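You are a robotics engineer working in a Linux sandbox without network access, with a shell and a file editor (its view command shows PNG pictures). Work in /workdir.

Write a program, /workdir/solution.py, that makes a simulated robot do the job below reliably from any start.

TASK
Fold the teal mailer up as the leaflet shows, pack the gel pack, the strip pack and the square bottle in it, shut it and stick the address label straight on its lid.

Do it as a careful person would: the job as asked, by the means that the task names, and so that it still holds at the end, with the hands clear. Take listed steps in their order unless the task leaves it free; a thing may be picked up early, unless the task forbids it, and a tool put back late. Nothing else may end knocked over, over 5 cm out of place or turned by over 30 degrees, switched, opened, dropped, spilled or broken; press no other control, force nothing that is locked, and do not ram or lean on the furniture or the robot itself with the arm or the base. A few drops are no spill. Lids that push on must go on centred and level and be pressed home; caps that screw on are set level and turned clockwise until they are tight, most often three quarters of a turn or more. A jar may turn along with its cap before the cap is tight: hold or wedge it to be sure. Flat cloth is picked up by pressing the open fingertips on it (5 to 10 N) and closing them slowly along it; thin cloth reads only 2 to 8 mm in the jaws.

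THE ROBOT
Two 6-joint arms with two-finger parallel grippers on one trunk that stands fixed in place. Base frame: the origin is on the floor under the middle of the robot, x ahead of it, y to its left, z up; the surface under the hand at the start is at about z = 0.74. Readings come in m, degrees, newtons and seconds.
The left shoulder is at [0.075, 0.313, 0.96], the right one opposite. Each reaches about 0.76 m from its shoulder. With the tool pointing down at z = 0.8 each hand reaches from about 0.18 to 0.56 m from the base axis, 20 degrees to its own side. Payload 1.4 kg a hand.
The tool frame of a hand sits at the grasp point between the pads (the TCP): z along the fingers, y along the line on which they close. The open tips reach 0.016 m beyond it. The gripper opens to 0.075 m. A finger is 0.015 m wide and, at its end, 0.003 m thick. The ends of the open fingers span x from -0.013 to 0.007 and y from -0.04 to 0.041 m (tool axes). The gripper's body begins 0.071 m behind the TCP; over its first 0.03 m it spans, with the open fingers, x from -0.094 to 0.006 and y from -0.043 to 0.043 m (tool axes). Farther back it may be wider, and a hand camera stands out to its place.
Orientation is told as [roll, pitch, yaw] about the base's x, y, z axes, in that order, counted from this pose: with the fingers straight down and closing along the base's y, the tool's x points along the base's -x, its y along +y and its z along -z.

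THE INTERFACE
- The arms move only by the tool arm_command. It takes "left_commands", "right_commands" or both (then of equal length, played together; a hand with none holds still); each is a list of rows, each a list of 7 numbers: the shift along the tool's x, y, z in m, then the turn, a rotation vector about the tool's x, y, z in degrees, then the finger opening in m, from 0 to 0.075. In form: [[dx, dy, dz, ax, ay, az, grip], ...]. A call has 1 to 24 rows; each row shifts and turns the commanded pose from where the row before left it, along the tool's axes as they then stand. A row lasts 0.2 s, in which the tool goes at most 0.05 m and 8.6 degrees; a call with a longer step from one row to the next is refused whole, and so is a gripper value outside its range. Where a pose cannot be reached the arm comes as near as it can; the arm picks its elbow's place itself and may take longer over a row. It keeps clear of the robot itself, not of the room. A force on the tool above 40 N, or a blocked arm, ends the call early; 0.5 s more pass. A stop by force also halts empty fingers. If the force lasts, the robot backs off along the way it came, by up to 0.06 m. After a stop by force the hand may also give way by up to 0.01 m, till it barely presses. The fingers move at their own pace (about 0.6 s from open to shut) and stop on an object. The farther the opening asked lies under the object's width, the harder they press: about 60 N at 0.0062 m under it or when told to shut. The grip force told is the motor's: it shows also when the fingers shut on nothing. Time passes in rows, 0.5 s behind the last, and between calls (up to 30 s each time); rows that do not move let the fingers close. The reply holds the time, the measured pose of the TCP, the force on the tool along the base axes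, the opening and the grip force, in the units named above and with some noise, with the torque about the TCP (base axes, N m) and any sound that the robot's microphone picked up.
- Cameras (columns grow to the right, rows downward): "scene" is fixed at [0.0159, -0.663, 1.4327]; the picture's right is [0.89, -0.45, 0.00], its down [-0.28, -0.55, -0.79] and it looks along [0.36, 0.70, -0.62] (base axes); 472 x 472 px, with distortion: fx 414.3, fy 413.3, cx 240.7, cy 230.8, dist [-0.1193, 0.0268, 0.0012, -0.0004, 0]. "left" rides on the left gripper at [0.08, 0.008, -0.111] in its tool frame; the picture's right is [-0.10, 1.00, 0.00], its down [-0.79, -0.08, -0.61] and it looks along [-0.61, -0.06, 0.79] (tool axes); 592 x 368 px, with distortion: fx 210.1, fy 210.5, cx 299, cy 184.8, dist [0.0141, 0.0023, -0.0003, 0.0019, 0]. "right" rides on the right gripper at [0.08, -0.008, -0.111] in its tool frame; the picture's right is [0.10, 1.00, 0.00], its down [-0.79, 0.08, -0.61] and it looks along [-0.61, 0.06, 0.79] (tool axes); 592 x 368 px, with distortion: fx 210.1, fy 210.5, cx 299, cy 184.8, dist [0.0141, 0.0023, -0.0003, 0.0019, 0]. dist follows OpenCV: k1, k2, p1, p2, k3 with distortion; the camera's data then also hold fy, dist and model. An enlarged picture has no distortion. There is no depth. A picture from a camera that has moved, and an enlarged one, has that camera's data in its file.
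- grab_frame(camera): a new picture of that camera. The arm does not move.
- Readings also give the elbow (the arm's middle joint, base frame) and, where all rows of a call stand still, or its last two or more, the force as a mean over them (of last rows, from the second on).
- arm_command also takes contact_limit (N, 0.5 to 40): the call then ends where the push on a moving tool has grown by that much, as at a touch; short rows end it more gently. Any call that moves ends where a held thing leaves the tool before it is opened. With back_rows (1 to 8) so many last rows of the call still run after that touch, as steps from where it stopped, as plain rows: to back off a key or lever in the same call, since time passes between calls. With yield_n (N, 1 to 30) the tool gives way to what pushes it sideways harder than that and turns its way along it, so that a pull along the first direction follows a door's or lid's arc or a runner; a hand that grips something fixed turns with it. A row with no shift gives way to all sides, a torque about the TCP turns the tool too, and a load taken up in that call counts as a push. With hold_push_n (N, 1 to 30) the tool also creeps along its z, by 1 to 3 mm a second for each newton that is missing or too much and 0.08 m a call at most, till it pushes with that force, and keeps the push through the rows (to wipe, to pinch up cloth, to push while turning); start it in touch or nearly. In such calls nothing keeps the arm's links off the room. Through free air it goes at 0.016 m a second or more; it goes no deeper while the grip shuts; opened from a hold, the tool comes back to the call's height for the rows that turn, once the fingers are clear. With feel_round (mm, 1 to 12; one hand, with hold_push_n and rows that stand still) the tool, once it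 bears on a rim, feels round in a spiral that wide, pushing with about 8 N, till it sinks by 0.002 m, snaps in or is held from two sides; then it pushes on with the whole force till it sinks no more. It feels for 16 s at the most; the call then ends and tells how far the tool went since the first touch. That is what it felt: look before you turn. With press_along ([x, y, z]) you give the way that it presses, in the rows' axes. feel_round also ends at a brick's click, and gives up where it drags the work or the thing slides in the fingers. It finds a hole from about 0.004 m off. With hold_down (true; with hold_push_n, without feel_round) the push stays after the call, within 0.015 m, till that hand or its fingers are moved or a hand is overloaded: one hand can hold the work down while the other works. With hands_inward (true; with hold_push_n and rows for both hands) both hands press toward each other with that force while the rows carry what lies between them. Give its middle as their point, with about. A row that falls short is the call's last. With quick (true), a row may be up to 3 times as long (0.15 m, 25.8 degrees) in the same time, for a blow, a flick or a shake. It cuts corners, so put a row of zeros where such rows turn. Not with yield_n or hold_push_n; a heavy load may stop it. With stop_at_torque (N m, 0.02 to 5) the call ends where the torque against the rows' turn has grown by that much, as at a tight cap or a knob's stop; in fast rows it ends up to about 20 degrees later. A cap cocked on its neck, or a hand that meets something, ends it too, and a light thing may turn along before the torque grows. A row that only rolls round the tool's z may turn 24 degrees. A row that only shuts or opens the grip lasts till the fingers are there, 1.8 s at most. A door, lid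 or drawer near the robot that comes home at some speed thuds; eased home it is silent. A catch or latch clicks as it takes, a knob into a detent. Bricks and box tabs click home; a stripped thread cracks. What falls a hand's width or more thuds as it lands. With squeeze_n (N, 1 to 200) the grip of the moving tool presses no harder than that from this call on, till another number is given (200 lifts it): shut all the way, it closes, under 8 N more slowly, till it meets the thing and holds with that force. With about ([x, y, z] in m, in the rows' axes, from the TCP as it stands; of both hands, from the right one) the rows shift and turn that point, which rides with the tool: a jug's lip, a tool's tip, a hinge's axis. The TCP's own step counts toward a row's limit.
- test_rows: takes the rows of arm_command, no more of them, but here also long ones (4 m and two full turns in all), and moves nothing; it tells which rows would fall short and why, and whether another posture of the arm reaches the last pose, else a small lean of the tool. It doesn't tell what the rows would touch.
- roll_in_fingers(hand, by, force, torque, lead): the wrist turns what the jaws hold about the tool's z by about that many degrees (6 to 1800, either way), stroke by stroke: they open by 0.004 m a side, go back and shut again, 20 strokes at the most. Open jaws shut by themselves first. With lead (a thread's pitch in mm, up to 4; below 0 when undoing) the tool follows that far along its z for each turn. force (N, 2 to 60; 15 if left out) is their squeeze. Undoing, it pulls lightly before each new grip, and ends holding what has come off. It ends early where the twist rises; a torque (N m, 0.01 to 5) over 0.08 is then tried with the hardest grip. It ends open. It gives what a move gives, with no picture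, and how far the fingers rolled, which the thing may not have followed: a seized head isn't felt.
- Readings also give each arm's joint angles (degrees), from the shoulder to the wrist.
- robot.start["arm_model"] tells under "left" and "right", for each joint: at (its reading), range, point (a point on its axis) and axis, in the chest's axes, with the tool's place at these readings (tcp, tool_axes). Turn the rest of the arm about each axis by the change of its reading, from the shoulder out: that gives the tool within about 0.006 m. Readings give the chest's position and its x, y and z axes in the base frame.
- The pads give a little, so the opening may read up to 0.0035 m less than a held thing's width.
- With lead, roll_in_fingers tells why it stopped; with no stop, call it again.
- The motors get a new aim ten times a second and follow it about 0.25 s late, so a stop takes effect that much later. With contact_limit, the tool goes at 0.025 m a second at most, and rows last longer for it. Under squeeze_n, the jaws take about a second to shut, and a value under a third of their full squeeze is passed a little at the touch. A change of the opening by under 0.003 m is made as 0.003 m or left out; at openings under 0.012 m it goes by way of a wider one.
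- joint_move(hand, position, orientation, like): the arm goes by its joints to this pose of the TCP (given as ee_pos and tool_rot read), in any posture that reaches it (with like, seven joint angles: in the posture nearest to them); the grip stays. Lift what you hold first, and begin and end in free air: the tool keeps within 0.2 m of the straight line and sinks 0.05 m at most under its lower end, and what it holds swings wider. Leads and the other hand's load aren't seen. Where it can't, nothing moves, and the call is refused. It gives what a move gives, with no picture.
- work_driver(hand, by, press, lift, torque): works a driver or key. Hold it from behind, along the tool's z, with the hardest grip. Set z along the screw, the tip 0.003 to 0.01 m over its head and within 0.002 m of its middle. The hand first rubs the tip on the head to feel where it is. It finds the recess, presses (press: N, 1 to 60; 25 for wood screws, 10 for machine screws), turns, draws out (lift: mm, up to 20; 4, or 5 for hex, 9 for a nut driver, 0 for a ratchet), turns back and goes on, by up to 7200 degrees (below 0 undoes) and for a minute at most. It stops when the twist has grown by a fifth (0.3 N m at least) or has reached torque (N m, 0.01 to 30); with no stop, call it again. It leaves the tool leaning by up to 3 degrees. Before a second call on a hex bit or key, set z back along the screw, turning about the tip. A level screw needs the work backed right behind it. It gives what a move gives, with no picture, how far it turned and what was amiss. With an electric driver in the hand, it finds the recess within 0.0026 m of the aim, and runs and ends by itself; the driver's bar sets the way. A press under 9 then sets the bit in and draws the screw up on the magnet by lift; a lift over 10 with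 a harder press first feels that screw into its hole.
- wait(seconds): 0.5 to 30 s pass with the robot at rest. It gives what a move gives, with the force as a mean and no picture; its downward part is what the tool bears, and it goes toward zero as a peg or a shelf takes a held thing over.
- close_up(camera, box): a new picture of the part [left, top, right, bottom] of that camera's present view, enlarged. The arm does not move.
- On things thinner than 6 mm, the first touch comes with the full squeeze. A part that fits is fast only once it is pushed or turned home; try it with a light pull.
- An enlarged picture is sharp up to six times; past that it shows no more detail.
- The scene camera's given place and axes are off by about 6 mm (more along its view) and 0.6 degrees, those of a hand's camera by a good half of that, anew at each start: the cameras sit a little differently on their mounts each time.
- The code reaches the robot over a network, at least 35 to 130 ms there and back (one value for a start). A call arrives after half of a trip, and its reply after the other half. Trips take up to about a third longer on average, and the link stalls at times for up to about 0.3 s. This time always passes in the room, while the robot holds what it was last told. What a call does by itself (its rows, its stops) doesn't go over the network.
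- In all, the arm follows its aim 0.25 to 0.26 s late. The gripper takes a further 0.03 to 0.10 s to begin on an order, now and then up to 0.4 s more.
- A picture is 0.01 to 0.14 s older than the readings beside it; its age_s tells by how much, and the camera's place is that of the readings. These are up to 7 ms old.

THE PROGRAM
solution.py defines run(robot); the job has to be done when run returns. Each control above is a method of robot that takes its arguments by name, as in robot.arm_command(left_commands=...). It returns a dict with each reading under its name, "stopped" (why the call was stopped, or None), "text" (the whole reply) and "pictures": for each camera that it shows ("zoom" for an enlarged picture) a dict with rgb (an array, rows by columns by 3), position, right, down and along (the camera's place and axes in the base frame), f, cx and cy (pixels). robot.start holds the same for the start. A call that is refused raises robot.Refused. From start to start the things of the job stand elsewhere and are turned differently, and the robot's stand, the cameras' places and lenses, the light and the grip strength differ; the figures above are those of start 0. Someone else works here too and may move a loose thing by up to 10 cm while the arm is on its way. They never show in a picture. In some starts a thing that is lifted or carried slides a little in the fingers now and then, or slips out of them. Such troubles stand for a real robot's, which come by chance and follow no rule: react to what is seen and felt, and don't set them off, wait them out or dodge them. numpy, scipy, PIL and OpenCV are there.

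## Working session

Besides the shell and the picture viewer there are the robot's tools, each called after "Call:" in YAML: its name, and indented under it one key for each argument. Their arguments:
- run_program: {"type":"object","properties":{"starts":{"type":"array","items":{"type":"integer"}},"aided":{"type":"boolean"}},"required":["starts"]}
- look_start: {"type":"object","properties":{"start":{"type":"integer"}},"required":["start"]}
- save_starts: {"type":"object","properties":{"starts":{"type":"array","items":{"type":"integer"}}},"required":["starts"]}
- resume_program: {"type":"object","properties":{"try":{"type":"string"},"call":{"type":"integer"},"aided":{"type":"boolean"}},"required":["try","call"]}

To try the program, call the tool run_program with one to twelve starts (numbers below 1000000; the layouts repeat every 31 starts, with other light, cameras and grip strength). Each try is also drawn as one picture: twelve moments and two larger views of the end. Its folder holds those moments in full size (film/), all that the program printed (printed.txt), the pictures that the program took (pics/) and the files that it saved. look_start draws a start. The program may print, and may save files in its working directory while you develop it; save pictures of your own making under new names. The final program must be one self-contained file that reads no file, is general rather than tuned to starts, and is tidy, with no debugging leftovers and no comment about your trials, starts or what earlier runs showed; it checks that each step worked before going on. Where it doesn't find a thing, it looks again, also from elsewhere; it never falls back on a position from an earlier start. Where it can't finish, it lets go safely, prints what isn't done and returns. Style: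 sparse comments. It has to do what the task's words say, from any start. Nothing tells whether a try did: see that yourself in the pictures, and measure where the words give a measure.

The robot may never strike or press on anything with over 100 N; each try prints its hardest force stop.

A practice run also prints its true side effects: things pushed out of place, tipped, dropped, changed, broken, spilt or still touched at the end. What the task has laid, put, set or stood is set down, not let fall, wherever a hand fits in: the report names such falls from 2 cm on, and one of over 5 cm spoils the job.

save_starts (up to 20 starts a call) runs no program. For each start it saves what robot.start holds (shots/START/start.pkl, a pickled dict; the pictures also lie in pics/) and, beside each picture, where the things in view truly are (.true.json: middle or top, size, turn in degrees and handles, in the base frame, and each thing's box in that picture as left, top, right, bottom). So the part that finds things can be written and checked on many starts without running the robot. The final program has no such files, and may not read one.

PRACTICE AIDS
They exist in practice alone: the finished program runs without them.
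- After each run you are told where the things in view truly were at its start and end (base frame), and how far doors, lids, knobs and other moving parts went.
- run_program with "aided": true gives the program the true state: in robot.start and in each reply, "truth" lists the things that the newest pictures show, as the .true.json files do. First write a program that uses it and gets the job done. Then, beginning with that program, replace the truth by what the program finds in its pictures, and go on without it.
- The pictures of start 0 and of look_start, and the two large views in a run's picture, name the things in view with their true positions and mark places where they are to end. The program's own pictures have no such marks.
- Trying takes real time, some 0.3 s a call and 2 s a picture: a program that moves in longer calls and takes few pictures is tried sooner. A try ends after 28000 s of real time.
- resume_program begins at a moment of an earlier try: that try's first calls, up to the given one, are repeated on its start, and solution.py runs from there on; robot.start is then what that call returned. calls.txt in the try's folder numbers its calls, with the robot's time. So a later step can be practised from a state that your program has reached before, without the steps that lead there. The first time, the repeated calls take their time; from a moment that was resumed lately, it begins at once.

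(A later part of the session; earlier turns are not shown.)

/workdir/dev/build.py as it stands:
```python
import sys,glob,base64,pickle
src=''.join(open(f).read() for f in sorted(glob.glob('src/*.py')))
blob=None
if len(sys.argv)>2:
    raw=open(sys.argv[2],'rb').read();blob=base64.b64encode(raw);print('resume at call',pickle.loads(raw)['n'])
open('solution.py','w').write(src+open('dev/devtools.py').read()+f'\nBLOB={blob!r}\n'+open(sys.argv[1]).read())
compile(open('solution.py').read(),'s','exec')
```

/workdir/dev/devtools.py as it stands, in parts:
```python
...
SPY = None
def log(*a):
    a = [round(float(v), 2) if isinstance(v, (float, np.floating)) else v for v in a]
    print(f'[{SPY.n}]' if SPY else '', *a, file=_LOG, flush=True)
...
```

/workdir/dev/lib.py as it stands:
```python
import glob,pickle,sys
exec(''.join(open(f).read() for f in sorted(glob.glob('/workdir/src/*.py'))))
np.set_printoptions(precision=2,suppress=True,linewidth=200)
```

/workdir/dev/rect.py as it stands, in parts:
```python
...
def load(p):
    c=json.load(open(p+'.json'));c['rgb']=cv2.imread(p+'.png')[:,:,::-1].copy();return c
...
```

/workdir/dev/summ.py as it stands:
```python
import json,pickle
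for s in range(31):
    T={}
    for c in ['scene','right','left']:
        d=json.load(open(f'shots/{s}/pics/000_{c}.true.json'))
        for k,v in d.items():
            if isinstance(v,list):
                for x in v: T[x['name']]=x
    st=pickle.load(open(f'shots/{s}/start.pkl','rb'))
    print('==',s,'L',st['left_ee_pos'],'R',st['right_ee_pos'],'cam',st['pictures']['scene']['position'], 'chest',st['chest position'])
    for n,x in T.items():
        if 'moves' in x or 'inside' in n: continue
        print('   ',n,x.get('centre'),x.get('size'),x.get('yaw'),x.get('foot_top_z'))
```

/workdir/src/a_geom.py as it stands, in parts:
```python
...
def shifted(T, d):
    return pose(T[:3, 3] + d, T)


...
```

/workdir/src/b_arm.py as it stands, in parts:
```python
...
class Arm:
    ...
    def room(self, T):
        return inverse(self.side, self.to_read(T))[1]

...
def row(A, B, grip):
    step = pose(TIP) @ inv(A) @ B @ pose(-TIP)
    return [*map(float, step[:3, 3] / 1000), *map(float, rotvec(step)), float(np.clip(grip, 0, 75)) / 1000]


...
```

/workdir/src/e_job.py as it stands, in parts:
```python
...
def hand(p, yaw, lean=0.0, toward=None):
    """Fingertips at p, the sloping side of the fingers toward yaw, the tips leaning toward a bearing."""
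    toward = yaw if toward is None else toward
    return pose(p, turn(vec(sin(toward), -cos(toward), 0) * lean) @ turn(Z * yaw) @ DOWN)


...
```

View /workdir/start0/pics/000_scene.png

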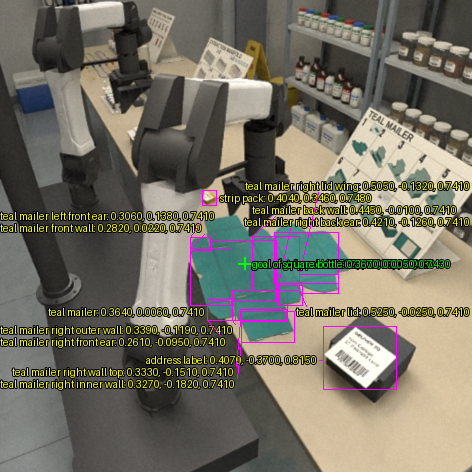

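```bash
cd /workdir; ls pics runs; cat shots/0/pics/000_scene.true.json | python3 -c "
import json,sys
d=json.load(sys.stdin)
for t in (d if isinstance(d,list) else d['things']): print(t)
" | cut -c1-420; python3 dev/summ.py | head -40
```

```text
pics:
m.png
r.png

runs:
003_start4
004_start4
005_start14
005_start4
005_start6
006_start6
007_start4
008_start4
009_start4
010_start4
011_start4
012_start4
013_start4
014_start0
014_start14
014_start4
015_start4
016_start4
017_start4
018_start4
019_start4
020_start2
{'name': 'teal mailer', 'centre': [0.364, 0.006, 0.741], 'size': [0.196, 0.108, 0.003], 'yaw': -101.0, 'tilt': 0, 'foot_top_z': [0.74, 0.743], 'box': [211, 240, 276, 301]}
{'name': 'gel pack', 'centre': [0.546, 0.207, 0.748], 'size': [0.09, 0.048, 0.017], 'yaw': 161.0, 'tilt': 0, 'foot_top_z': [0.74, 0.757]}
{'name': 'teal mailer inside', 'top': [0.367, 0.005, 0.743], 'size': [0.152, 0.081], 'yaw': -101.0}
{'name': 'strip pack', 'centre': [0.404, 0.346, 0.748], 'size': [0.085, 0.036, 0.017], 'yaw': -76.0, 'tilt': 0, 'foot_top_z': [0.74, 0.757], 'box': [202, 190, 216, 205]}
{'name': 'square bottle', 'centre': [0.312, 0.286, 0.755], 'size': [0.085, 0.03, 0.03], 'yaw': 113.0, 'tilt': 0, 'foot_top_z': [0.74, 0.77]}
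{'name': 'address label', 'centre': [0.407, -0.37, 0.815], 'size': [0.092, 0.092, 0.0], 'yaw': -76.0, 'tilt': 0, 'foot_top_z': [0.814, 0.816], 'box': [323, 326, 396, 389]}
{'name': 'teal mailer right outer wall', 'centre': [0.339, -0.119, 0.741], 'moves': 'turns', 'axis': [-0.98, 0.19, 0.0], 'pivot': [0.345, -0.091, 0.741], 'now': -0.0, 'shut_open': [90.0, 0.0], 'box': [232, 290, 287, 320]}
{'name': 'teal mailer right front ear', 'centre': [0.261, -0.095, 0.741], 'handles': [[0.261, -0.114, 0.741]], 'moves': 'turns', 'axis': [-0.98, 0.19, 0.0], 'pivot': [0.263, -0.071, 0.741], 'now': -0.0, 'shut_open': [90.0, 0.0], 'box': [207, 299, 235, 320]}
{'name': 'teal mailer right wall top', 'centre': [0.333, -0.151, 0.741], 'moves': 'turns', 'axis': [-0.98, 0.19, 0.0], 'pivot': [0.334, -0.147, 0.741], 'now': 0.0, 'shut_open': [90.0, 0.0], 'box': [240, 309, 286, 321]}
{'name': 'teal mailer front wall', 'centre': [0.282, 0.022, 0.741], 'moves': 'turns', 'axis': [0.19, 0.98, 0.0], 'pivot': [0.31, 0.016, 0.741], 'now': 0.0, 'shut_open': [90.0, 0.0], 'box': [190, 248, 231, 305]}
{'name': 'teal mailer right inner wall', 'centre': [0.327, -0.182, 0.741], 'handles': [[0.323, -0.203, 0.741]], 'moves': 'turns', 'axis': [-0.98, 0.19, 0.0], 'pivot': [0.333, -0.154, 0.741], 'now': 0.0, 'shut_open': [90.0, 0.0], 'box': [241, 311, 294, 342]}
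{'name': 'teal mailer right back ear', 'centre': [0.421, -0.126, 0.741], 'handles': [[0.414, -0.143, 0.741]], 'moves': 'turns', 'axis': [-0.98, 0.19, 0.0], 'pivot': [0.428, -0.103, 0.741], 'now': 0.0, 'shut_open': [90.0, 0.0], 'box': [278, 285, 302, 305]}
{'name': 'teal mailer back wall', 'centre': [0.445, -0.01, 0.741], 'moves': 'turns', 'axis': [-0.19, -0.98, 0.0], 'pivot': [0.417, -0.004, 0.741], 'now': -0.0, 'shut_open': [90.0, 0.0], 'box': [252, 236, 299, 290]}
{'name': 'teal mailer right lid wing', 'centre': [0.505, -0.132, 0.741], 'handles': [[0.512, -0.153, 0.741]], 'moves': 'turns', 'axis': [-0.98, 0.19, 0.0], 'pivot': [0.507, -0.11, 0.741], 'now': 0.0, 'shut_open': [90.0, 0.0], 'box': [299, 274, 338, 293]}
{'name': 'teal mailer lid', 'centre': [0.525, -0.025, 0.741], 'moves': 'turns', 'axis': [-0.19, -0.98, 0.0], 'pivot': [0.473, -0.015, 0.741], 'now': -0.0, 'shut_open': [90.0, 0.0], 'box': [274, 232, 338, 283]}
{'name': 'teal mailer left front ear', 'centre': [0.306, 0.138, 0.741], 'handles': [[0.313, 0.155, 0.741]], 'moves': 'turns', 'axis': [0.98, -0.19, 0.0], 'pivot': [0.299, 0.115, 0.741], 'now': -0.0, 'shut_open': [90.0, 0.0], 'box': [190, 237, 210, 251]}
== 0 L [0.2313, 0.495, 1.0239] R [0.323, -0.0791, 0.9556] cam [ 0.0159 -0.663   1.4327] chest [-0.0001, 0.0002, 0.9599]
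    teal mailer [0.364, 0.006, 0.741] [0.196, 0.108, 0.003] -101.0 [0.74, 0.743]
    gel pack [0.546, 0.207, 0.748] [0.09, 0.048, 0.017] 161.0 [0.74, 0.757]
    strip pack [0.404, 0.346, 0.748] [0.085, 0.036, 0.017] -76.0 [0.74, 0.757]
    square bottle [0.312, 0.286, 0.755] [0.085, 0.03, 0.03] 113.0 [0.74, 0.77]
    address label [0.407, -0.37, 0.815] [0.092, 0.092, 0.0] -76.0 [0.814, 0.816]
== 1 L [0.2453, 0.5976, 0.957] R [0.3014, -0.3932, 0.9547] cam [0.2666 0.7386 1.6413] chest [0.0001, 0.0, 0.9599]
    teal mailer [0.447, 0.064, 0.741] [0.196, 0.108, 0.003] -68.0 [0.74, 0.743]
    gel pack [0.645, 0.327, 0.748] [0.09, 0.048, 0.017] 159.0 [0.74, 0.757]
    strip pack [0.534, 0.384, 0.748] [0.085, 0.036, 0.017] 103.0 [0.74, 0.757]
    square bottle [0.447, 0.461, 0.755] [0.085, 0.03, 0.03] -31.0 [0.74, 0.77]
    address label [0.402, -0.277, 0.815] [0.092, 0.092, 0.0] -102.0 [0.814, 0.816]
    label feeder [0.438, -0.285, 0.777] [0.12, 0.118, 0.075] -102.0 [0.74, 0.815]
    manifold lid [0.393, 0.824, 0.765] [0.292, 0.078, 0.05] -90.0 [0.74, 0.79]
    stopcock holder [0.5, 0.84, 0.748] [0.19, 0.048, 0.016] -90.0 [0.74, 0.756]
== 2 L [0.3547, 0.2345, 0.9558] R [0.2686, -0.0663, 1.0111] cam [0.1018 0.8405 1.8001] chest [0.0001, -0.0002, 0.9602]
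    teal mailer [0.463, 0.005, 0.741] [0.196, 0.108, 0.003] -92.0 [0.74, 0.743]
    gel pack [0.575, 0.401, 0.748] [0.09, 0.048, 0.017] 18.0 [0.74, 0.757]
    strip pack [0.446, 0.375, 0.748] [0.085, 0.036, 0.017] 92.0 [0.74, 0.757]
    square bottle [0.378, 0.274, 0.755] [0.085, 0.03, 0.03] 161.0 [0.74, 0.77]
    address label [0.491, -0.381, 0.815] [0.092, 0.092, 0.0] -102.0 [0.814, 0.816]
== 3 L [0.2779, 0.1867, 1.0112] R [0.2766, -0.4427, 0.9555] cam [ 0.2966 -0.5535  1.6394] chest [-0.0002, -0.0001, 0.9598]
    teal mailer [0.478, -0.064, 0.742] [0.196, 0.108, 0.003] 23.0 [0.74, 0.743]
    gel pack [0.409, 0.28, 0.748] [0.09, 0.048, 0.017] -32.0 [0.74, 0.757]
    strip pack [0.644, 0.337, 0.748] [0.085, 0.036, 0.017] -155.0 [0.74, 0.757]
    square bottle [0.593, 0.223, 0.755] [0.085, 0.03, 0.03] -140.0 [0.74, 0.77]
    address label [0.584, -0.293, 0.815] [0.092, 0.092, 0.0] -78.0 [0.814, 0.816]
== 4 L [0.2317, 0.4949, 1.0005] R [0.2878, -0.4257, 0.9752] cam [-0.0781 -0.4001  1.6212] chest [0.0001, -0.0, 0.9601]
    teal mailer [0.367, -0.011, 0.741] [0.196, 0.108, 0.003] -109.0 [0.74, 0.743]
    gel pack [0.449, 0.292, 0.748] [0.09, 0.048, 0.017] -144.0 [0.74, 0.757]
    strip pack [0.58, 0.221, 0.748] [0.085, 0.036, 0.017] 51.0 [0.74, 0.757]
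    square bottle [0.371, 0.397, 0.755] [0.085, 0.03, 0.03] -44.0 [0.74, 0.77]
    address label [0.366, -0.377, 0.815] [0.092, 0.092, 0.0] -80.0 [0.814, 0.816]
    label feeder [0.402, -0.37, 0.777] [0.12, 0.118, 0.075] -80.0 [0.74, 0.815]
    manifold lid [0.293, 0.774, 0.765] [0.292, 0.078, 0.05] -90.0 [0.74, 0.79]
    stopcock holder [0.4, 0.79, 0.748] [0.19, 0.048, 0.016] -90.0 [0.74, 0.756]
== 5 L [0.2578, 0.4682, 0.9844] R [0.3026, -0.1385, 1.009] cam [ 0.1937 -1.0031  1.7139] chest [-0.0002, -0.0002, 0.96]
    teal mailer [0.388, -0.03, 0.741] [0.196, 0.108, 0.003] -84.0 [0.74, 0.743]
    gel pack [0.594, 0.108, 0.751] [0.09, 0.048, 0.017] 61.0 [0.74, 0.762]
    strip pack [0.484, 0.29, 0.748] [0.085, 0.036, 0.017] 140.0 [0.74, 0.757]Traceback (most recent call last):
  File "/workdir/dev/summ.py", line 13, in <module>
    print('   ',n,x.get('centre'),x.get('size'),x.get('yaw'),x.get('foot_top_z'))
    ~~~~~^^^^^^^^^^^^^^^^^^^^^^^^^^^^^^^^^^^^^^^^^^^^^^^^^^^^^^^^^^^^^^^^^^^^^^^^
BrokenPipeError: [Errno 32] Broken pipe
```

```bash
cd /workdir; ls runs/003_start4 runs/003_start4/pics | head -50; ls runs/004_start4/pics | head -40; cat dev/top.py; cat dev/mont.py
```

```text
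runs/003_start4:
calls.txt
film.png
printed.txt
solution.py
exec(open('dev/lib.py').read())
import json
sys.path.insert(0,'dev');from mont import mont
def top(s,cell=4.0,cam='scene'):
    st=pickle.load(open(f'shots/{s}/start.pkl','rb'));b=Body(type('R',(),dict(start=st)))
    sh=Shot(cam,st['pictures'][cam],b)
    gx,gy=np.meshgrid(np.arange(900,100,-cell),np.arange(600,-600,-cell),indexing='ij')
    uv=sh.project(np.dstack([gx,gy,0*gx+TABLE]));im=(sample(sh.rgb,uv)*sh.within(uv)[...,None])[...,::-1].astype('u1').copy()
    for x in range(200,900,100): cv2.line(im,(0,int((900-x)/cell)),(6,int((900-x)/cell)),(0,0,255),1);cv2.line(im,(147,int((900-x)/cell)),(153,int((900-x)/cell)),(0,0,255),1)
    cv2.putText(im,str(s),(10,14),0,.5,(0,255,255),1);return im
if __name__=='__main__': mont([top(s) for s in range(30)],'pics/m.png',5)
import sys,cv2,numpy as np
def mont(files,out,cols=3,scale=1.0):
    ims=[cv2.imread(f) if isinstance(f,str) else f for f in files]
    ims=[cv2.resize(i,None,fx=scale,fy=scale,interpolation=cv2.INTER_AREA if scale<1 else cv2.INTER_CUBIC) for i in ims]
    h=max(i.shape[0] for i in ims);w=max(i.shape[1] for i in ims)
    rows=(len(ims)+cols-1)//cols
    M=np.zeros((rows*h,cols*w,3),np.uint8)
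    for k,i in enumerate(ims):
        M[k//cols*h:k//cols*h+i.shape[0],k%cols*w:k%cols*w+i.shape[1]]=i
        if isinstance(files[k],str): cv2.putText(M,files[k].split('/')[-1][:-4],(k%cols*w+3,k//cols*h+12),0,0.4,(0,255,255),1)
    cv2.imwrite(out,M)
if __name__=='__main__':
    mont(sys.argv[4:],sys.argv[1],int(sys.argv[2]),float(sys.argv[3]))ls: cannot access 'runs/003_start4/pics': No such file or directory
ls: cannot access 'runs/004_start4/pics': No such file or directory
```

```bash
cd /workdir; python3 dev/top.py; ls runs/004_start4 runs/005_start4 runs/005_start14 | head -60; cat runs/003_start4/printed.txt | head -40 | cut -c1-400
```

```text
runs/004_start4:
calls.txt
film.png
printed.txt
solution.py

runs/005_start14:
calls.txt
film.png
log.pkl
printed.txt
solution.py

runs/005_start4:
calls.txt
film.png
log.pkl
printed.txt
solution.py
2.34 times; it has an f, cx and cy of its own
{'position': array([-0.0781, -0.4001,  1.6212]), 'right': array([ 0.6922, -0.7217,  0.    ]), 'down': array([-0.5787, -0.5551, -0.5975]), 'along': array([ 0.4312,  0.4136, -0.8019]), 'f': 928.8, 'cx': -21.8, 'cy': 449.7, 'age_s': 0.037} (472, 472, 3)
5.53 times; it has an f, cx and cy of its own
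{'position': array([-0.0781, -0.4001,  1.6212]), 'right': array([ 0.6922, -0.7217,  0.    ]), 'down': array([-0.5787, -0.5551, -0.5975]), 'along': array([ 0.4312,  0.4136, -0.8019]), 'f': 2197.8, 'cx': -158.5, 'cy': 979.4, 'age_s': 0.02} (472, 472, 3)
5.47 times; it has an f, cx and cy of its own
{'position': array([-0.0781, -0.4001,  1.6212]), 'right': array([ 0.6922, -0.7217,  0.    ]), 'down': array([-0.5787, -0.5551, -0.5975]), 'along': array([ 0.4312,  0.4136, -0.8019]), 'f': 2175.1, 'cx': -438.0, 'cy': 920.0, 'age_s': 0.036} (472, 472, 3)
5.41 times; it has an f, cx and cy of its own
{'position': array([-0.0781, -0.4001,  1.6212]), 'right': array([ 0.6922, -0.7217,  0.    ]), 'down': array([-0.5787, -0.5551, -0.5975]), 'along': array([ 0.4312,  0.4136, -0.8019]), 'f': 2150.7, 'cx': -599.4, 'cy': 802.6, 'age_s': 0.043} (472, 472, 3)
5.70 times; it has an f, cx and cy of its own
{'position': array([-0.0781, -0.4001,  1.6212]), 'right': array([ 0.6922, -0.7217,  0.    ]), 'down': array([-0.5787, -0.5551, -0.5975]), 'along': array([ 0.4312,  0.4136, -0.8019]), 'f': 2266.4, 'cx': -79.4, 'cy': 734.0, 'age_s': 0.026} (472, 472, 3)
4.52 times; it has an f, cx and cy of its own
{'position': array([-0.0781, -0.4001,  1.6212]), 'right': array([ 0.6922, -0.7217,  0.    ]), 'down': array([-0.5787, -0.5551, -0.5975]), 'along': array([ 0.4312,  0.4136, -0.8019]), 'f': 1796.5, 'cx': -269.1, 'cy': 472.9, 'age_s': 0.042} (472, 472, 3)
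2.29 times; it has an f, cx and cy of its own
{'position': array([-0.0781, -0.4001,  1.6212]), 'right': array([ 0.6922, -0.7217,  0.    ]), 'down': array([-0.5787, -0.5551, -0.5975]), 'along': array([ 0.4312,  0.4136, -0.8019]), 'f': 911.9, 'cx': 142.1, 'cy': 142.6, 'age_s': 0.049} (472, 472, 3)
{'name': 'teal mailer', 'centre': [0.367, -0.011, 0.741], 'size': [0.196, 0.108, 0.003], 'yaw': -109.0, 'tilt': 0, 'foot_top_z': [0.74, 0.743]}
{'name': 'gel pack', 'centre': [0.449, 0.292, 0.748], 'size': [0.09, 0.048, 0.017], 'yaw': -144.0, 'tilt': 0, 'foot_top_z': [0.74, 0.757]}
{'name': 'teal mailer inside', 'top': [0.371, -0.012, 0.743], 'size': [0.152, 0.081], 'yaw': -109.0}
{'name': 'strip pack', 'centre': [0.58, 0.221, 0.748], 'size': [0.085, 0.036, 0.017], 'yaw': 51.0, 'tilt': 0, 'foot_top_z': [0.74, 0.757]}
{'name': 'square bottle', 'centre': [0.371, 0.397, 0.755], 'size': [0.085, 0.03, 0.03], 'yaw': -44.0, 'tilt': 0, 'foot_top_z': [0.74, 0.77]}
{'name': 'address label', 'centre': [0.366, -0.377, 0.815], 'size': [0.092, 0.092, 0.0], 'yaw': -80.0, 'tilt': 0, 'foot_top_z': [0.814, 0.816]}
{'name': 'label feeder', 'centre': [0.402, -0.37, 0.777], 'size': [0.12, 0.118, 0.075], 'yaw': -80.0, 'tilt': 0, 'foot_top_z': [0.74, 0.815]}
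{'name': 'manifold lid', 'centre': [0.293, 0.774, 0.765], 'size': [0.292, 0.078, 0.05], 'yaw': -90.0, 'tilt': 0, 'foot_top_z': [0.74, 0.79]}
{'name': 'stopcock holder', 'centre': [0.4, 0.79, 0.748], 'size': [0.19, 0.048, 0.016], 'yaw': -90.0, 'tilt': 0, 'foot_top_z': [0.74, 0.756]}
{'name': 'teal mailer right inner wall', 'centre': [0.304, -0.192, 0.741], 'handles': [[0.297, -0.211, 0.741]], 'moves': 'turns', 'axis': [-0.94, 0.33, 0.0], 'pivot': [0.313, -0.165, 0.741], 'now': 0.0, 'shut_open': [90.0, 0.0]}
```

View /workdir/pics/m.png

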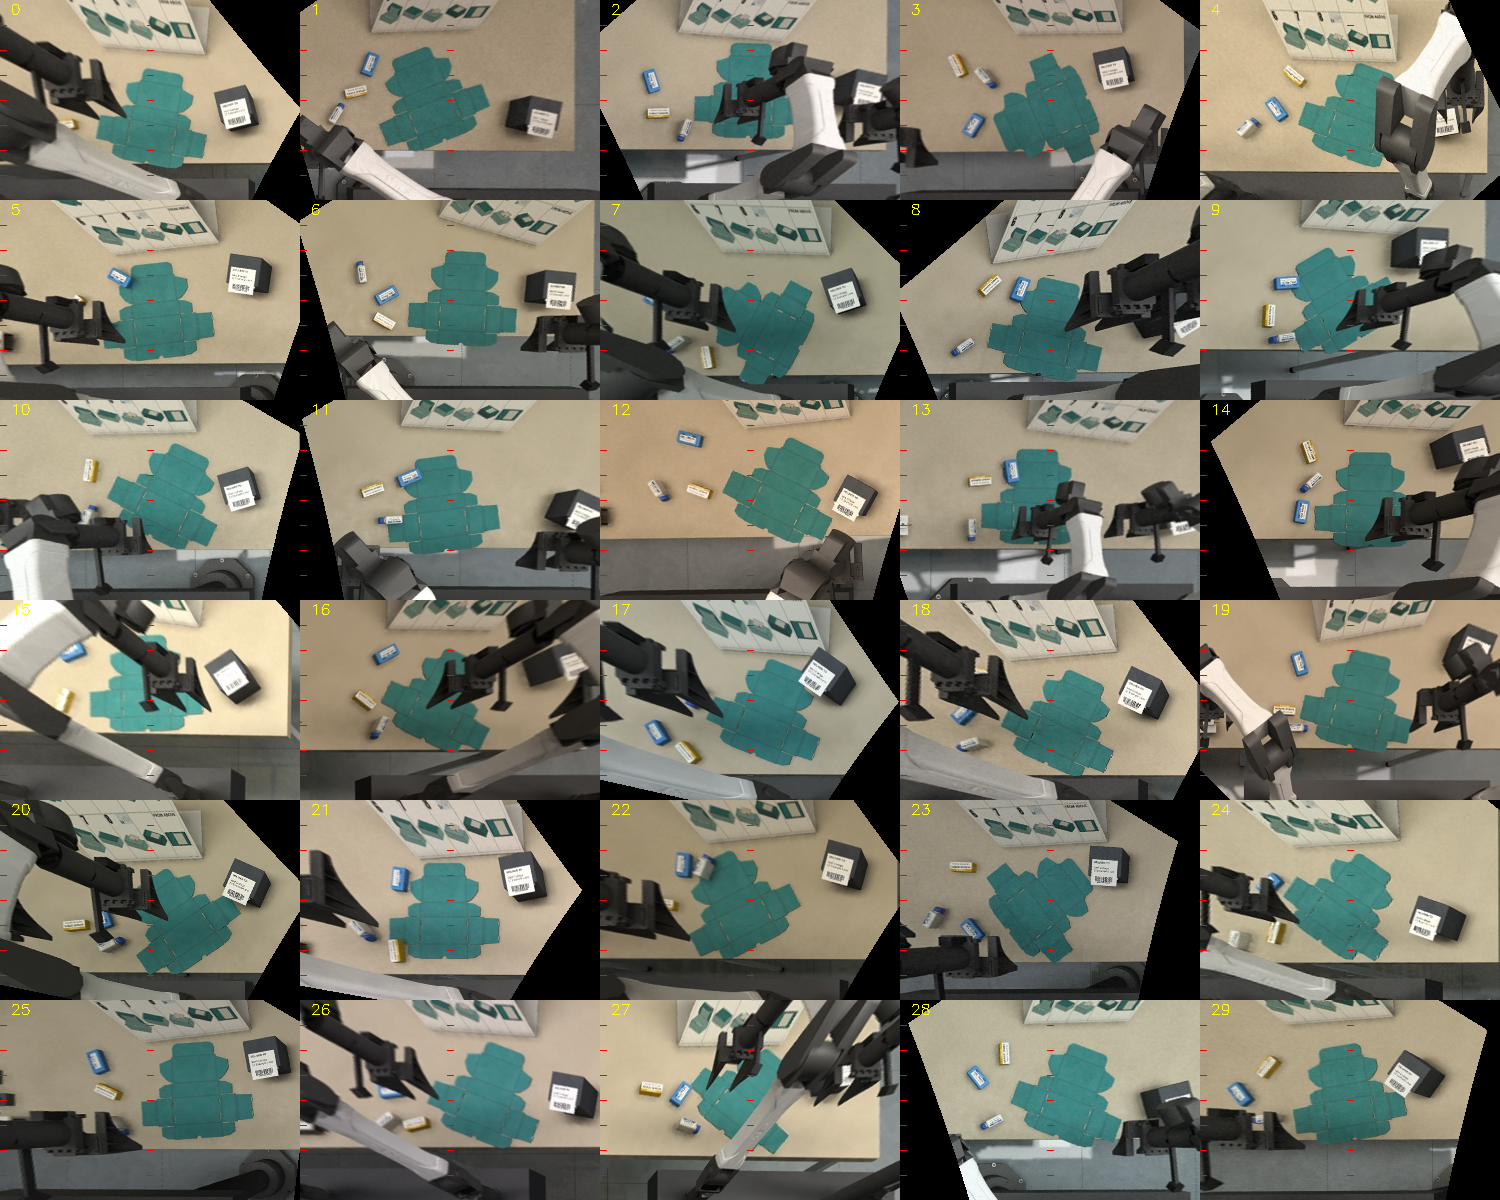

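```bash
cd /workdir; python3 dev/summ.py | awk '/^==/{printf "\n%s: ",$2} /teal mailer \[/{printf "M %s%s %s ",$3,$4,$9} /address/{printf " label %s%s %s",$3,$4,$9}'; echo; cat runs/020_start2/log.txt | cut -c1-330; cat runs/020_start2/printed.txt | head
```

```text
0: M [0.364,0.006, -101.0  label [0.407,-0.37, -76.0
1: M [0.447,0.064, -68.0  label [0.402,-0.277, -102.0
2: M [0.463,0.005, -92.0  label [0.491,-0.381, -102.0
3: M [0.478,-0.064, 23.0  label [0.584,-0.293, -78.0
4: M [0.367,-0.011, -109.0  label [0.366,-0.377, -80.0
5: M [0.388,-0.03, -84.0  label [0.555,-0.413, -98.0
6: M [0.43,-0.059, -93.0  label [0.503,-0.371, -95.0
7: M [0.366,-0.105, -28.0  label [0.476,-0.406, -72.0
8: M [0.306,0.038, -103.0  label [0.378,-0.392, -59.0
9: M [0.445,0.014, -60.0  label [0.645,-0.225, -93.0
10: M [0.458,-0.055, -116.0  label [0.502,-0.387, -74.0
11: M [0.402,0.042, -83.0  label [0.413,-0.413, -115.0
12: M [0.48,-0.122, -117.0  label [0.474,-0.426, -120.0
13: M [0.435,0.066, -91.0  label [0.402,-0.438, -76.0
14: M [0.434,-0.061, -91.0  label [0.658,-0.382, -76.0
15: M [0.474,0.003, -87.0  label [0.517,-0.391, -56.0
16: M [0.443,0.061, -116.0  label [0.586,-0.373, -72.0
17: M [0.384,-0.064, -111.0  label [0.521,-0.327, -125.0
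18: M [0.349,-0.051, -115.0  label [0.461,-0.397, -115.0
19: M [0.42,-0.015, -103.0  label [0.64,-0.417, -112.0
20: M [0.358,-0.155, -56.0  label [0.499,-0.391, -114.0
21: M [0.379,0.04, -90.0  label [0.517,-0.312, -79.0
22: M [0.406,-0.006, -63.0  label [0.552,-0.405, -105.0
23: M [0.45,0.081, -142.0  label [0.586,-0.255, -94.0
24: M [0.427,0.038, -126.0  label [0.37,-0.389, -109.0
25: M [0.461,-0.19, -86.0  label [0.613,-0.503, -80.0
26: M [0.443,-0.138, -111.0  label [0.438,-0.522, -100.0
27: M [0.49,0.03, -129.0  label [0.571,-0.319, -81.0
28: M [0.467,-0.074, -111.0  label [0.462,-0.451, -75.0
29: M [0.464,-0.009, -81.0  label [0.565,-0.284, -126.0
30: M [0.457,0.144, -93.0  label [0.48,-0.3, -75.0
[4] blank 0.87
[4] fit 0.74
[4] fit 0.68
[4] fit 0.66
[7] calib True 0.74
[9] calib True 0.76
[11] calib True 0.81
[13] calib True 0.77
[17] calib True 0.78
[19] calib True 0.74
[21] calib True 0.84
[23] calib True 0.77
[25] r at [ 42.7 -12.    0.7] goal [ 40. -10.   3.] F [-0.3  0.3 -7.8] w 69.7
[26] r at [ 45.8 -94.7   2. ] goal [ 43.7 -93.4   3. ] F [ 0.2 -2.3 -5.4] w 69.7 [0.416, 0.007, 0.742] -93.0 t0 
[28] [373.2   0.6 740. ] 0.27 [373.2   0.6 740. ] [0.416, 0.007, 0.742] -93.0 t0 
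[30] l at [-41.2  -1.6   1.4] goal [-40.   0.   3.] F [  1.   -0.3 -13.3] w 0.0
[30] SAVED cal
[32]    ! arm_command None ["right hand out of reach, approached as far as the arm can: row 2 (row 2: the arm would meet the robot's body; short by 0.016 m and 0.0 degrees)"]
[32] 0 0 r at [  81.8 -106.9   15.9] goal [  80. -104.    0.] F [ -9.1   3.8 -22.5] w 0.0
[33]    ! arm_command None ["right hand out of reach, approached as far as the arm can: row 1 (row 1: the arm would meet the robot's body; short by 0.011 m and 0.0 degrees)"]
[33] -10 0 r at [  81.8 -106.9   15.9] goal [  80. -100.  -10.] F [-12.3   5.5 -30. ] w 0.0
[34]    ! arm_command None ["right hand out of reach, approached as far as the arm can: row 1 (row 1: the arm would meet the robot's body; short by 0.012 m and 1.0 degrees)"]
[34] -20 0 r at [  81.9 -106.9   15.8] goal [ 80. -96. -20.] F [-15.6   7.1 -37.3] w 0.0
[35]    ! arm_command None ["right hand out of reach, approached as far as the arm can: row 1 (row 1: the arm would meet the robot's body; short by 0.01 m and 0.0 degrees)"]
[35] -30 0 r at [  81.9 -106.9   15.8] goal [ 80. -92. -30.] F [-19.1   8.8 -45.9] w 0.0
[36] a [0.416, 0.007, 0.741] -93.0 t0  | 
[37] 0
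[40] 0,-0 r at [114.3  65.3  72.4] goal [132.5  77.   33.3] F [ -1.6   1.7 -10.5] w 0.0
[41] 0,-0
[42] 0,-0
[44] arc 120 0,-0 -> 0,-0
[47] arc 120 0,-0 -> 0,-0
[50] arc 120 0,-0 -> 0,-0
[53] arc 120 0,-0 -> 0,-0
[57] arc 120 0,-0 -> 0,-0
[59] arc 185 0,-0 -> 0,-0
[62] arc 185 0,-0 -> 0,-0
[65] arc 185 0,-0 -> 0,-0
[68] arc 185 0,-0 -> 0,-0
[69] 0,-0
[70] b [0.416, 0.006, 0.741] -93.0 t0  | 
[70] real 305.38 cpu 4.64
```

```bash
cd /workdir; cat > exp/e13.py <<'E'
import os,sys
def experiment(job):
    log(os.getcwd(),sys.argv,[k for k in SPY.start])
    R=job.right;out=[]
    for y in (-300,-150,0):
      for z in (735,790,860):
        for yaw,lean,tw in ((0,0,0),(90,0,0),(-60,0,0),(45,30,45),(0,45,0),(90,45,0),(90,45,90),(0,50,90)):
            A=hand((400,y,z),yaw,lean,tw);B=shifted(A,(-300,0,0))
            if R.room(A)<0: continue
            r=SPY.r.test_rows(right_commands=[row(R.read,A,0),row(A,B,0)])
            out.append((y,z,yaw,lean,tw,r['text']))
    pickle.dump(out,open('probe.pkl','wb'))
    for o in out[:6]: log(o)
E
python3 dev/build.py exp/e13.py
```

```text
(no output)
```

Call:
run_program:
  starts: [21]
  aided: true

```text
start 21: the program ran to its end; ended at 9 s after 72 calls; force stops 0; side effects: none; picture: runs/021_start21/film.png
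truly, at the start (base frame, m): teal mailer middle [0.379, 0.04, 0.741], turned -90.0 degrees; gel pack middle [0.576, 0.207, 0.748], turned 174.0 degrees; teal mailer inside top [0.383, 0.04, 0.743], turned -90.0 degrees; strip pack middle [0.293, 0.217, 0.75], turned -175.0 degrees; square bottle middle [0.369, 0.342, 0.755], turned -138.0 degrees; address label middle [0.517, -0.312, 0.815], turned -79.0 degrees; teal mailer left inner wall middle [0.379, 0.232, 0.741], turned to 0.0 degrees (shut 90.0, open 0.0); teal mailer left wall top middle [0.379, 0.2, 0.741], turned to 0.0 degrees (shut 90.0, open 0.0); teal mailer left front ear middle [0.297, 0.159, 0.741], turned to -0.0 degrees (shut 90.0, open 0.0); teal mailer left outer wall middle [0.379, 0.168, 0.741], turned to -0.0 degrees (shut 90.0, open 0.0); teal mailer right front ear middle [0.298, -0.079, 0.741], turned to -0.0 degrees (shut 90.0, open 0.0); teal mailer left back ear middle [0.461, 0.159, 0.741], turned to 0.0 degrees (shut 90.0, open 0.0); teal mailer front wall middle [0.296, 0.04, 0.741], turned to 0.0 degrees (shut 90.0, open 0.0); teal mailer right outer wall middle [0.379, -0.087, 0.741], turned to -0.0 degrees (shut 90.0, open 0.0); teal mailer right wall top middle [0.38, -0.12, 0.741], turned to 0.0 degrees (shut 90.0, open 0.0); teal mailer right inner wall middle [0.38, -0.152, 0.741], turned to 0.0 degrees (shut 90.0, open 0.0)
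truly, at the end (base frame, m): teal mailer middle [0.379, 0.04, 0.741], turned -90.0 degrees; gel pack middle [0.576, 0.207, 0.748], turned 174.0 degrees; teal mailer inside top [0.383, 0.04, 0.743], turned -90.0 degrees; strip pack middle [0.293, 0.217, 0.75], turned -175.0 degrees; square bottle middle [0.369, 0.342, 0.755], turned -138.0 degrees; address label middle [0.517, -0.312, 0.815], turned -79.0 degrees; teal mailer left inner wall middle [0.379, 0.232, 0.741], turned to 0.0 degrees (shut 90.0, open 0.0); teal mailer left wall top middle [0.379, 0.2, 0.741], turned to 0.0 degrees (shut 90.0, open 0.0); teal mailer left front ear middle [0.297, 0.159, 0.741], turned to -0.0 degrees (shut 90.0, open 0.0); teal mailer left outer wall middle [0.379, 0.168, 0.741], turned to -0.0 degrees (shut 90.0, open 0.0); teal mailer right front ear middle [0.298, -0.079, 0.741], turned to -0.0 degrees (shut 90.0, open 0.0); teal mailer left back ear middle [0.461, 0.159, 0.741], turned to 0.0 degrees (shut 90.0, open 0.0); teal mailer front wall middle [0.296, 0.04, 0.741], turned to 0.0 degrees (shut 90.0, open 0.0); teal mailer right outer wall middle [0.379, -0.087, 0.741], turned to -0.0 degrees (shut 90.0, open 0.0); teal mailer right wall top middle [0.38, -0.12, 0.741], turned to 0.0 degrees (shut 90.0, open 0.0); teal mailer right inner wall middle [0.38, -0.152, 0.741], turned to 0.0 degrees (shut 90.0, open 0.0)
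truly, parts that move: teal mailer left inner wall turns from 90 (shut) to 0 (open) degrees: 0 at the start, 0 to 0 on the way, 0 at the end; teal mailer left wall top turns from 90 (shut) to 0 (open) degrees: 0 at the start, 0 to 0 on the way, 0 at the end; teal mailer left front ear turns from 90 (shut) to 0 (open) degrees: -0 at the start, -0 to -0 on the way, -0 at the end; teal mailer left outer wall turns from 90 (shut) to 0 (open) degrees: -0 at the start, -0 to -0 on the way, -0 at the end; teal mailer right front ear turns from 90 (shut) to 0 (open) degrees: -0 at the start, -0 to -0 on the way, -0 at the end; teal mailer left back ear turns from 90 (shut) to 0 (open) degrees: 0 at the start, 0 to 0 on the way, 0 at the end; teal mailer front wall turns from 90 (shut) to 0 (open) degrees: 0 at the start, 0 to 0 on the way, 0 at the end; teal mailer right outer wall turns from 90 (shut) to 0 (open) degrees: -0 at the start, -0 to -0 on the way, -0 at the end
```

```bash
cd /workdir; cut -c1-500 runs/021_start21/log.txt; python3 -c "
import pickle
for o in pickle.load(open('runs/021_start21/probe.pkl','rb'))[6:30]: print(o[:5],o[5][:230])"
```

```text
[0] (-300, 735, 0, 0, 0, "right hand would fall short: row 2 (row 2: the arm would meet the robot's body; short by 0.155 m and 0.0 degrees; no clear posture reaches the last pose from here)")
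[0] (-300, 735, 90, 0, 0, "right hand would fall short: row 2 (row 2: the arm would meet the robot's body; short by 0.128 m and 0.0 degrees; no clear posture reaches the last pose from here)")
[0] (-300, 735, -60, 0, 0, "right hand would fall short: row 2 (row 2: the arm would meet the robot's body; short by 0.125 m and 0.0 degrees; no clear posture reaches the last pose from here)")
[0] (-300, 735, 45, 30, 45, "right hand would fall short: row 2 (row 2: the arm would meet the robot's body; short by 0.177 m and 0.0 degrees; no clear posture reaches the last pose from here)")
[0] (-300, 735, 0, 45, 0, 'right hand would fall short: row 2 (row 2: joint 3 at its end (1 is at the shoulder); short by 0.213 m and 0.0 degrees; no clear posture reaches the last pose from here)')
[0] (-300, 735, 90, 45, 0, 'right hand would fall short: row 2 (row 2: joint 3 at its end (1 is at the shoulder); short by 0.227 m and 0.0 degrees; no clear posture reaches the last pose from here)')
[0] real 13.46 cpu 1.04
(-300, 735, 90, 45, 90) right hand would fall short: row 2 (row 2: joint 6 at its end (1 is at the shoulder); short by 0.219 m and 0.0 degrees; no clear posture reaches the last pose from here)
(-300, 735, 0, 50, 90) right hand would fall short: row 2 (row 2: the arm would meet the robot's body; short by 0.168 m and 0.0 degrees; no clear posture reaches the last pose from here)
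(-300, 790, 0, 0, 0) right hand would fall short: row 2 (row 2: the arm would meet the robot's body; short by 0.123 m and 0.0 degrees; no clear posture reaches the last pose from here)
(-300, 790, 90, 0, 0) right hand would fall short: row 2 (row 2: the arm would meet the robot's body; short by 0.125 m and 0.0 degrees; no clear posture reaches the last pose from here)
(-300, 790, -60, 0, 0) right hand would fall short: row 2 (row 2: the arm would meet the robot's body; short by 0.122 m and 0.0 degrees; no clear posture reaches the last pose from here)
(-300, 790, 45, 30, 45) right hand would fall short: row 2 (row 2: the arm would meet the robot's body; short by 0.177 m and 0.0 degrees; no clear posture reaches the last pose from here)
(-300, 790, 0, 45, 0) right hand would fall short: row 2 (row 2: the arm would meet the robot's body; short by 0.236 m and 0.0 degrees; no clear posture reaches the last pose from here)
(-300, 790, 90, 45, 0) right hand would fall short: row 2 (row 2: joint 3 at its end (1 is at the shoulder); short by 0.237 m and 0.0 degrees; no clear posture reaches the last pose from here)
(-300, 790, 90, 45, 90) right hand would fall short: row 2 (row 2: joint 6 at its end (1 is at the shoulder); short by 0.219 m and 0.0 degrees; no clear posture reaches the last pose from here)
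(-300, 790, 0, 50, 90) right hand would fall short: row 2 (row 2: the arm would meet the robot's body; short by 0.156 m and 0.0 degrees; no clear posture reaches the last pose from here)
(-300, 860, 0, 0, 0) right hand would fall short: row 2 (row 2: the arm would meet the robot's body; short by 0.124 m and 0.0 degrees; no clear posture reaches the last pose from here)
(-300, 860, 90, 0, 0) right hand would fall short: row 2 (row 2: the arm would meet the robot's body; short by 0.088 m and 0.0 degrees; no clear posture reaches the last pose from here)
(-300, 860, -60, 0, 0) right hand would fall short: row 2 (row 2: the arm would meet the robot's body; short by 0.101 m and 0.0 degrees; no clear posture reaches the last pose from here)
(-300, 860, 45, 30, 45) right hand would fall short: row 2 (row 2: the arm would meet the robot's body; short by 0.098 m and 0.0 degrees; no clear posture reaches the last pose from here)
(-300, 860, 0, 45, 0) right hand would fall short: row 2 (row 2: the arm would meet the robot's body; short by 0.175 m and 0.0 degrees; no clear posture reaches the last pose from here)
(-300, 860, 90, 45, 0) right hand would fall short: row 2 (row 2: the arm would meet the robot's body; short by 0.174 m and 0.0 degrees; no clear posture reaches the last pose from here)
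(-300, 860, 90, 45, 90) right hand would fall short: row 2 (row 2: joint 6 at its end (1 is at the shoulder); short by 0.219 m and 0.0 degrees; no clear posture reaches the last pose from here)
(-300, 860, 0, 50, 90) right hand would fall short: row 2 (row 2: the arm would meet the robot's body; short by 0.072 m and 0.0 degrees; no clear posture reaches the last pose from here)
(-150, 735, 0, 0, 0) right hand would fall short: row 2 (row 2: the arm would meet the robot's body; short by 0.155 m and 0.0 degrees; no clear posture reaches the last pose from here)
(-150, 735, 90, 0, 0) right hand would fall short: row 2 (row 2: the arm would meet the robot's body; short by 0.128 m and 0.0 degrees; no clear posture reaches the last pose from here)
(-150, 735, -60, 0, 0) right hand would fall short: row 2 (row 2: the arm would meet the robot's body; short by 0.125 m and 0.0 degrees; no clear posture reaches the last pose from here)
(-150, 735, 45, 30, 45) right hand would fall short: row 2 (row 2: the arm would meet the robot's body; short by 0.177 m and 0.0 degrees; no clear posture reaches the last pose from here)
(-150, 735, 0, 45, 0) right hand would fall short: row 2 (row 2: the arm would meet the robot's body; short by 0.208 m and 0.0 degrees; no clear posture reaches the last pose from here)
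(-150, 735, 90, 45, 0) right hand would fall short: row 2 (row 2: the arm would meet the robot's body; short by 0.228 m and 0.0 degrees; no clear posture reaches the last pose from here)
```

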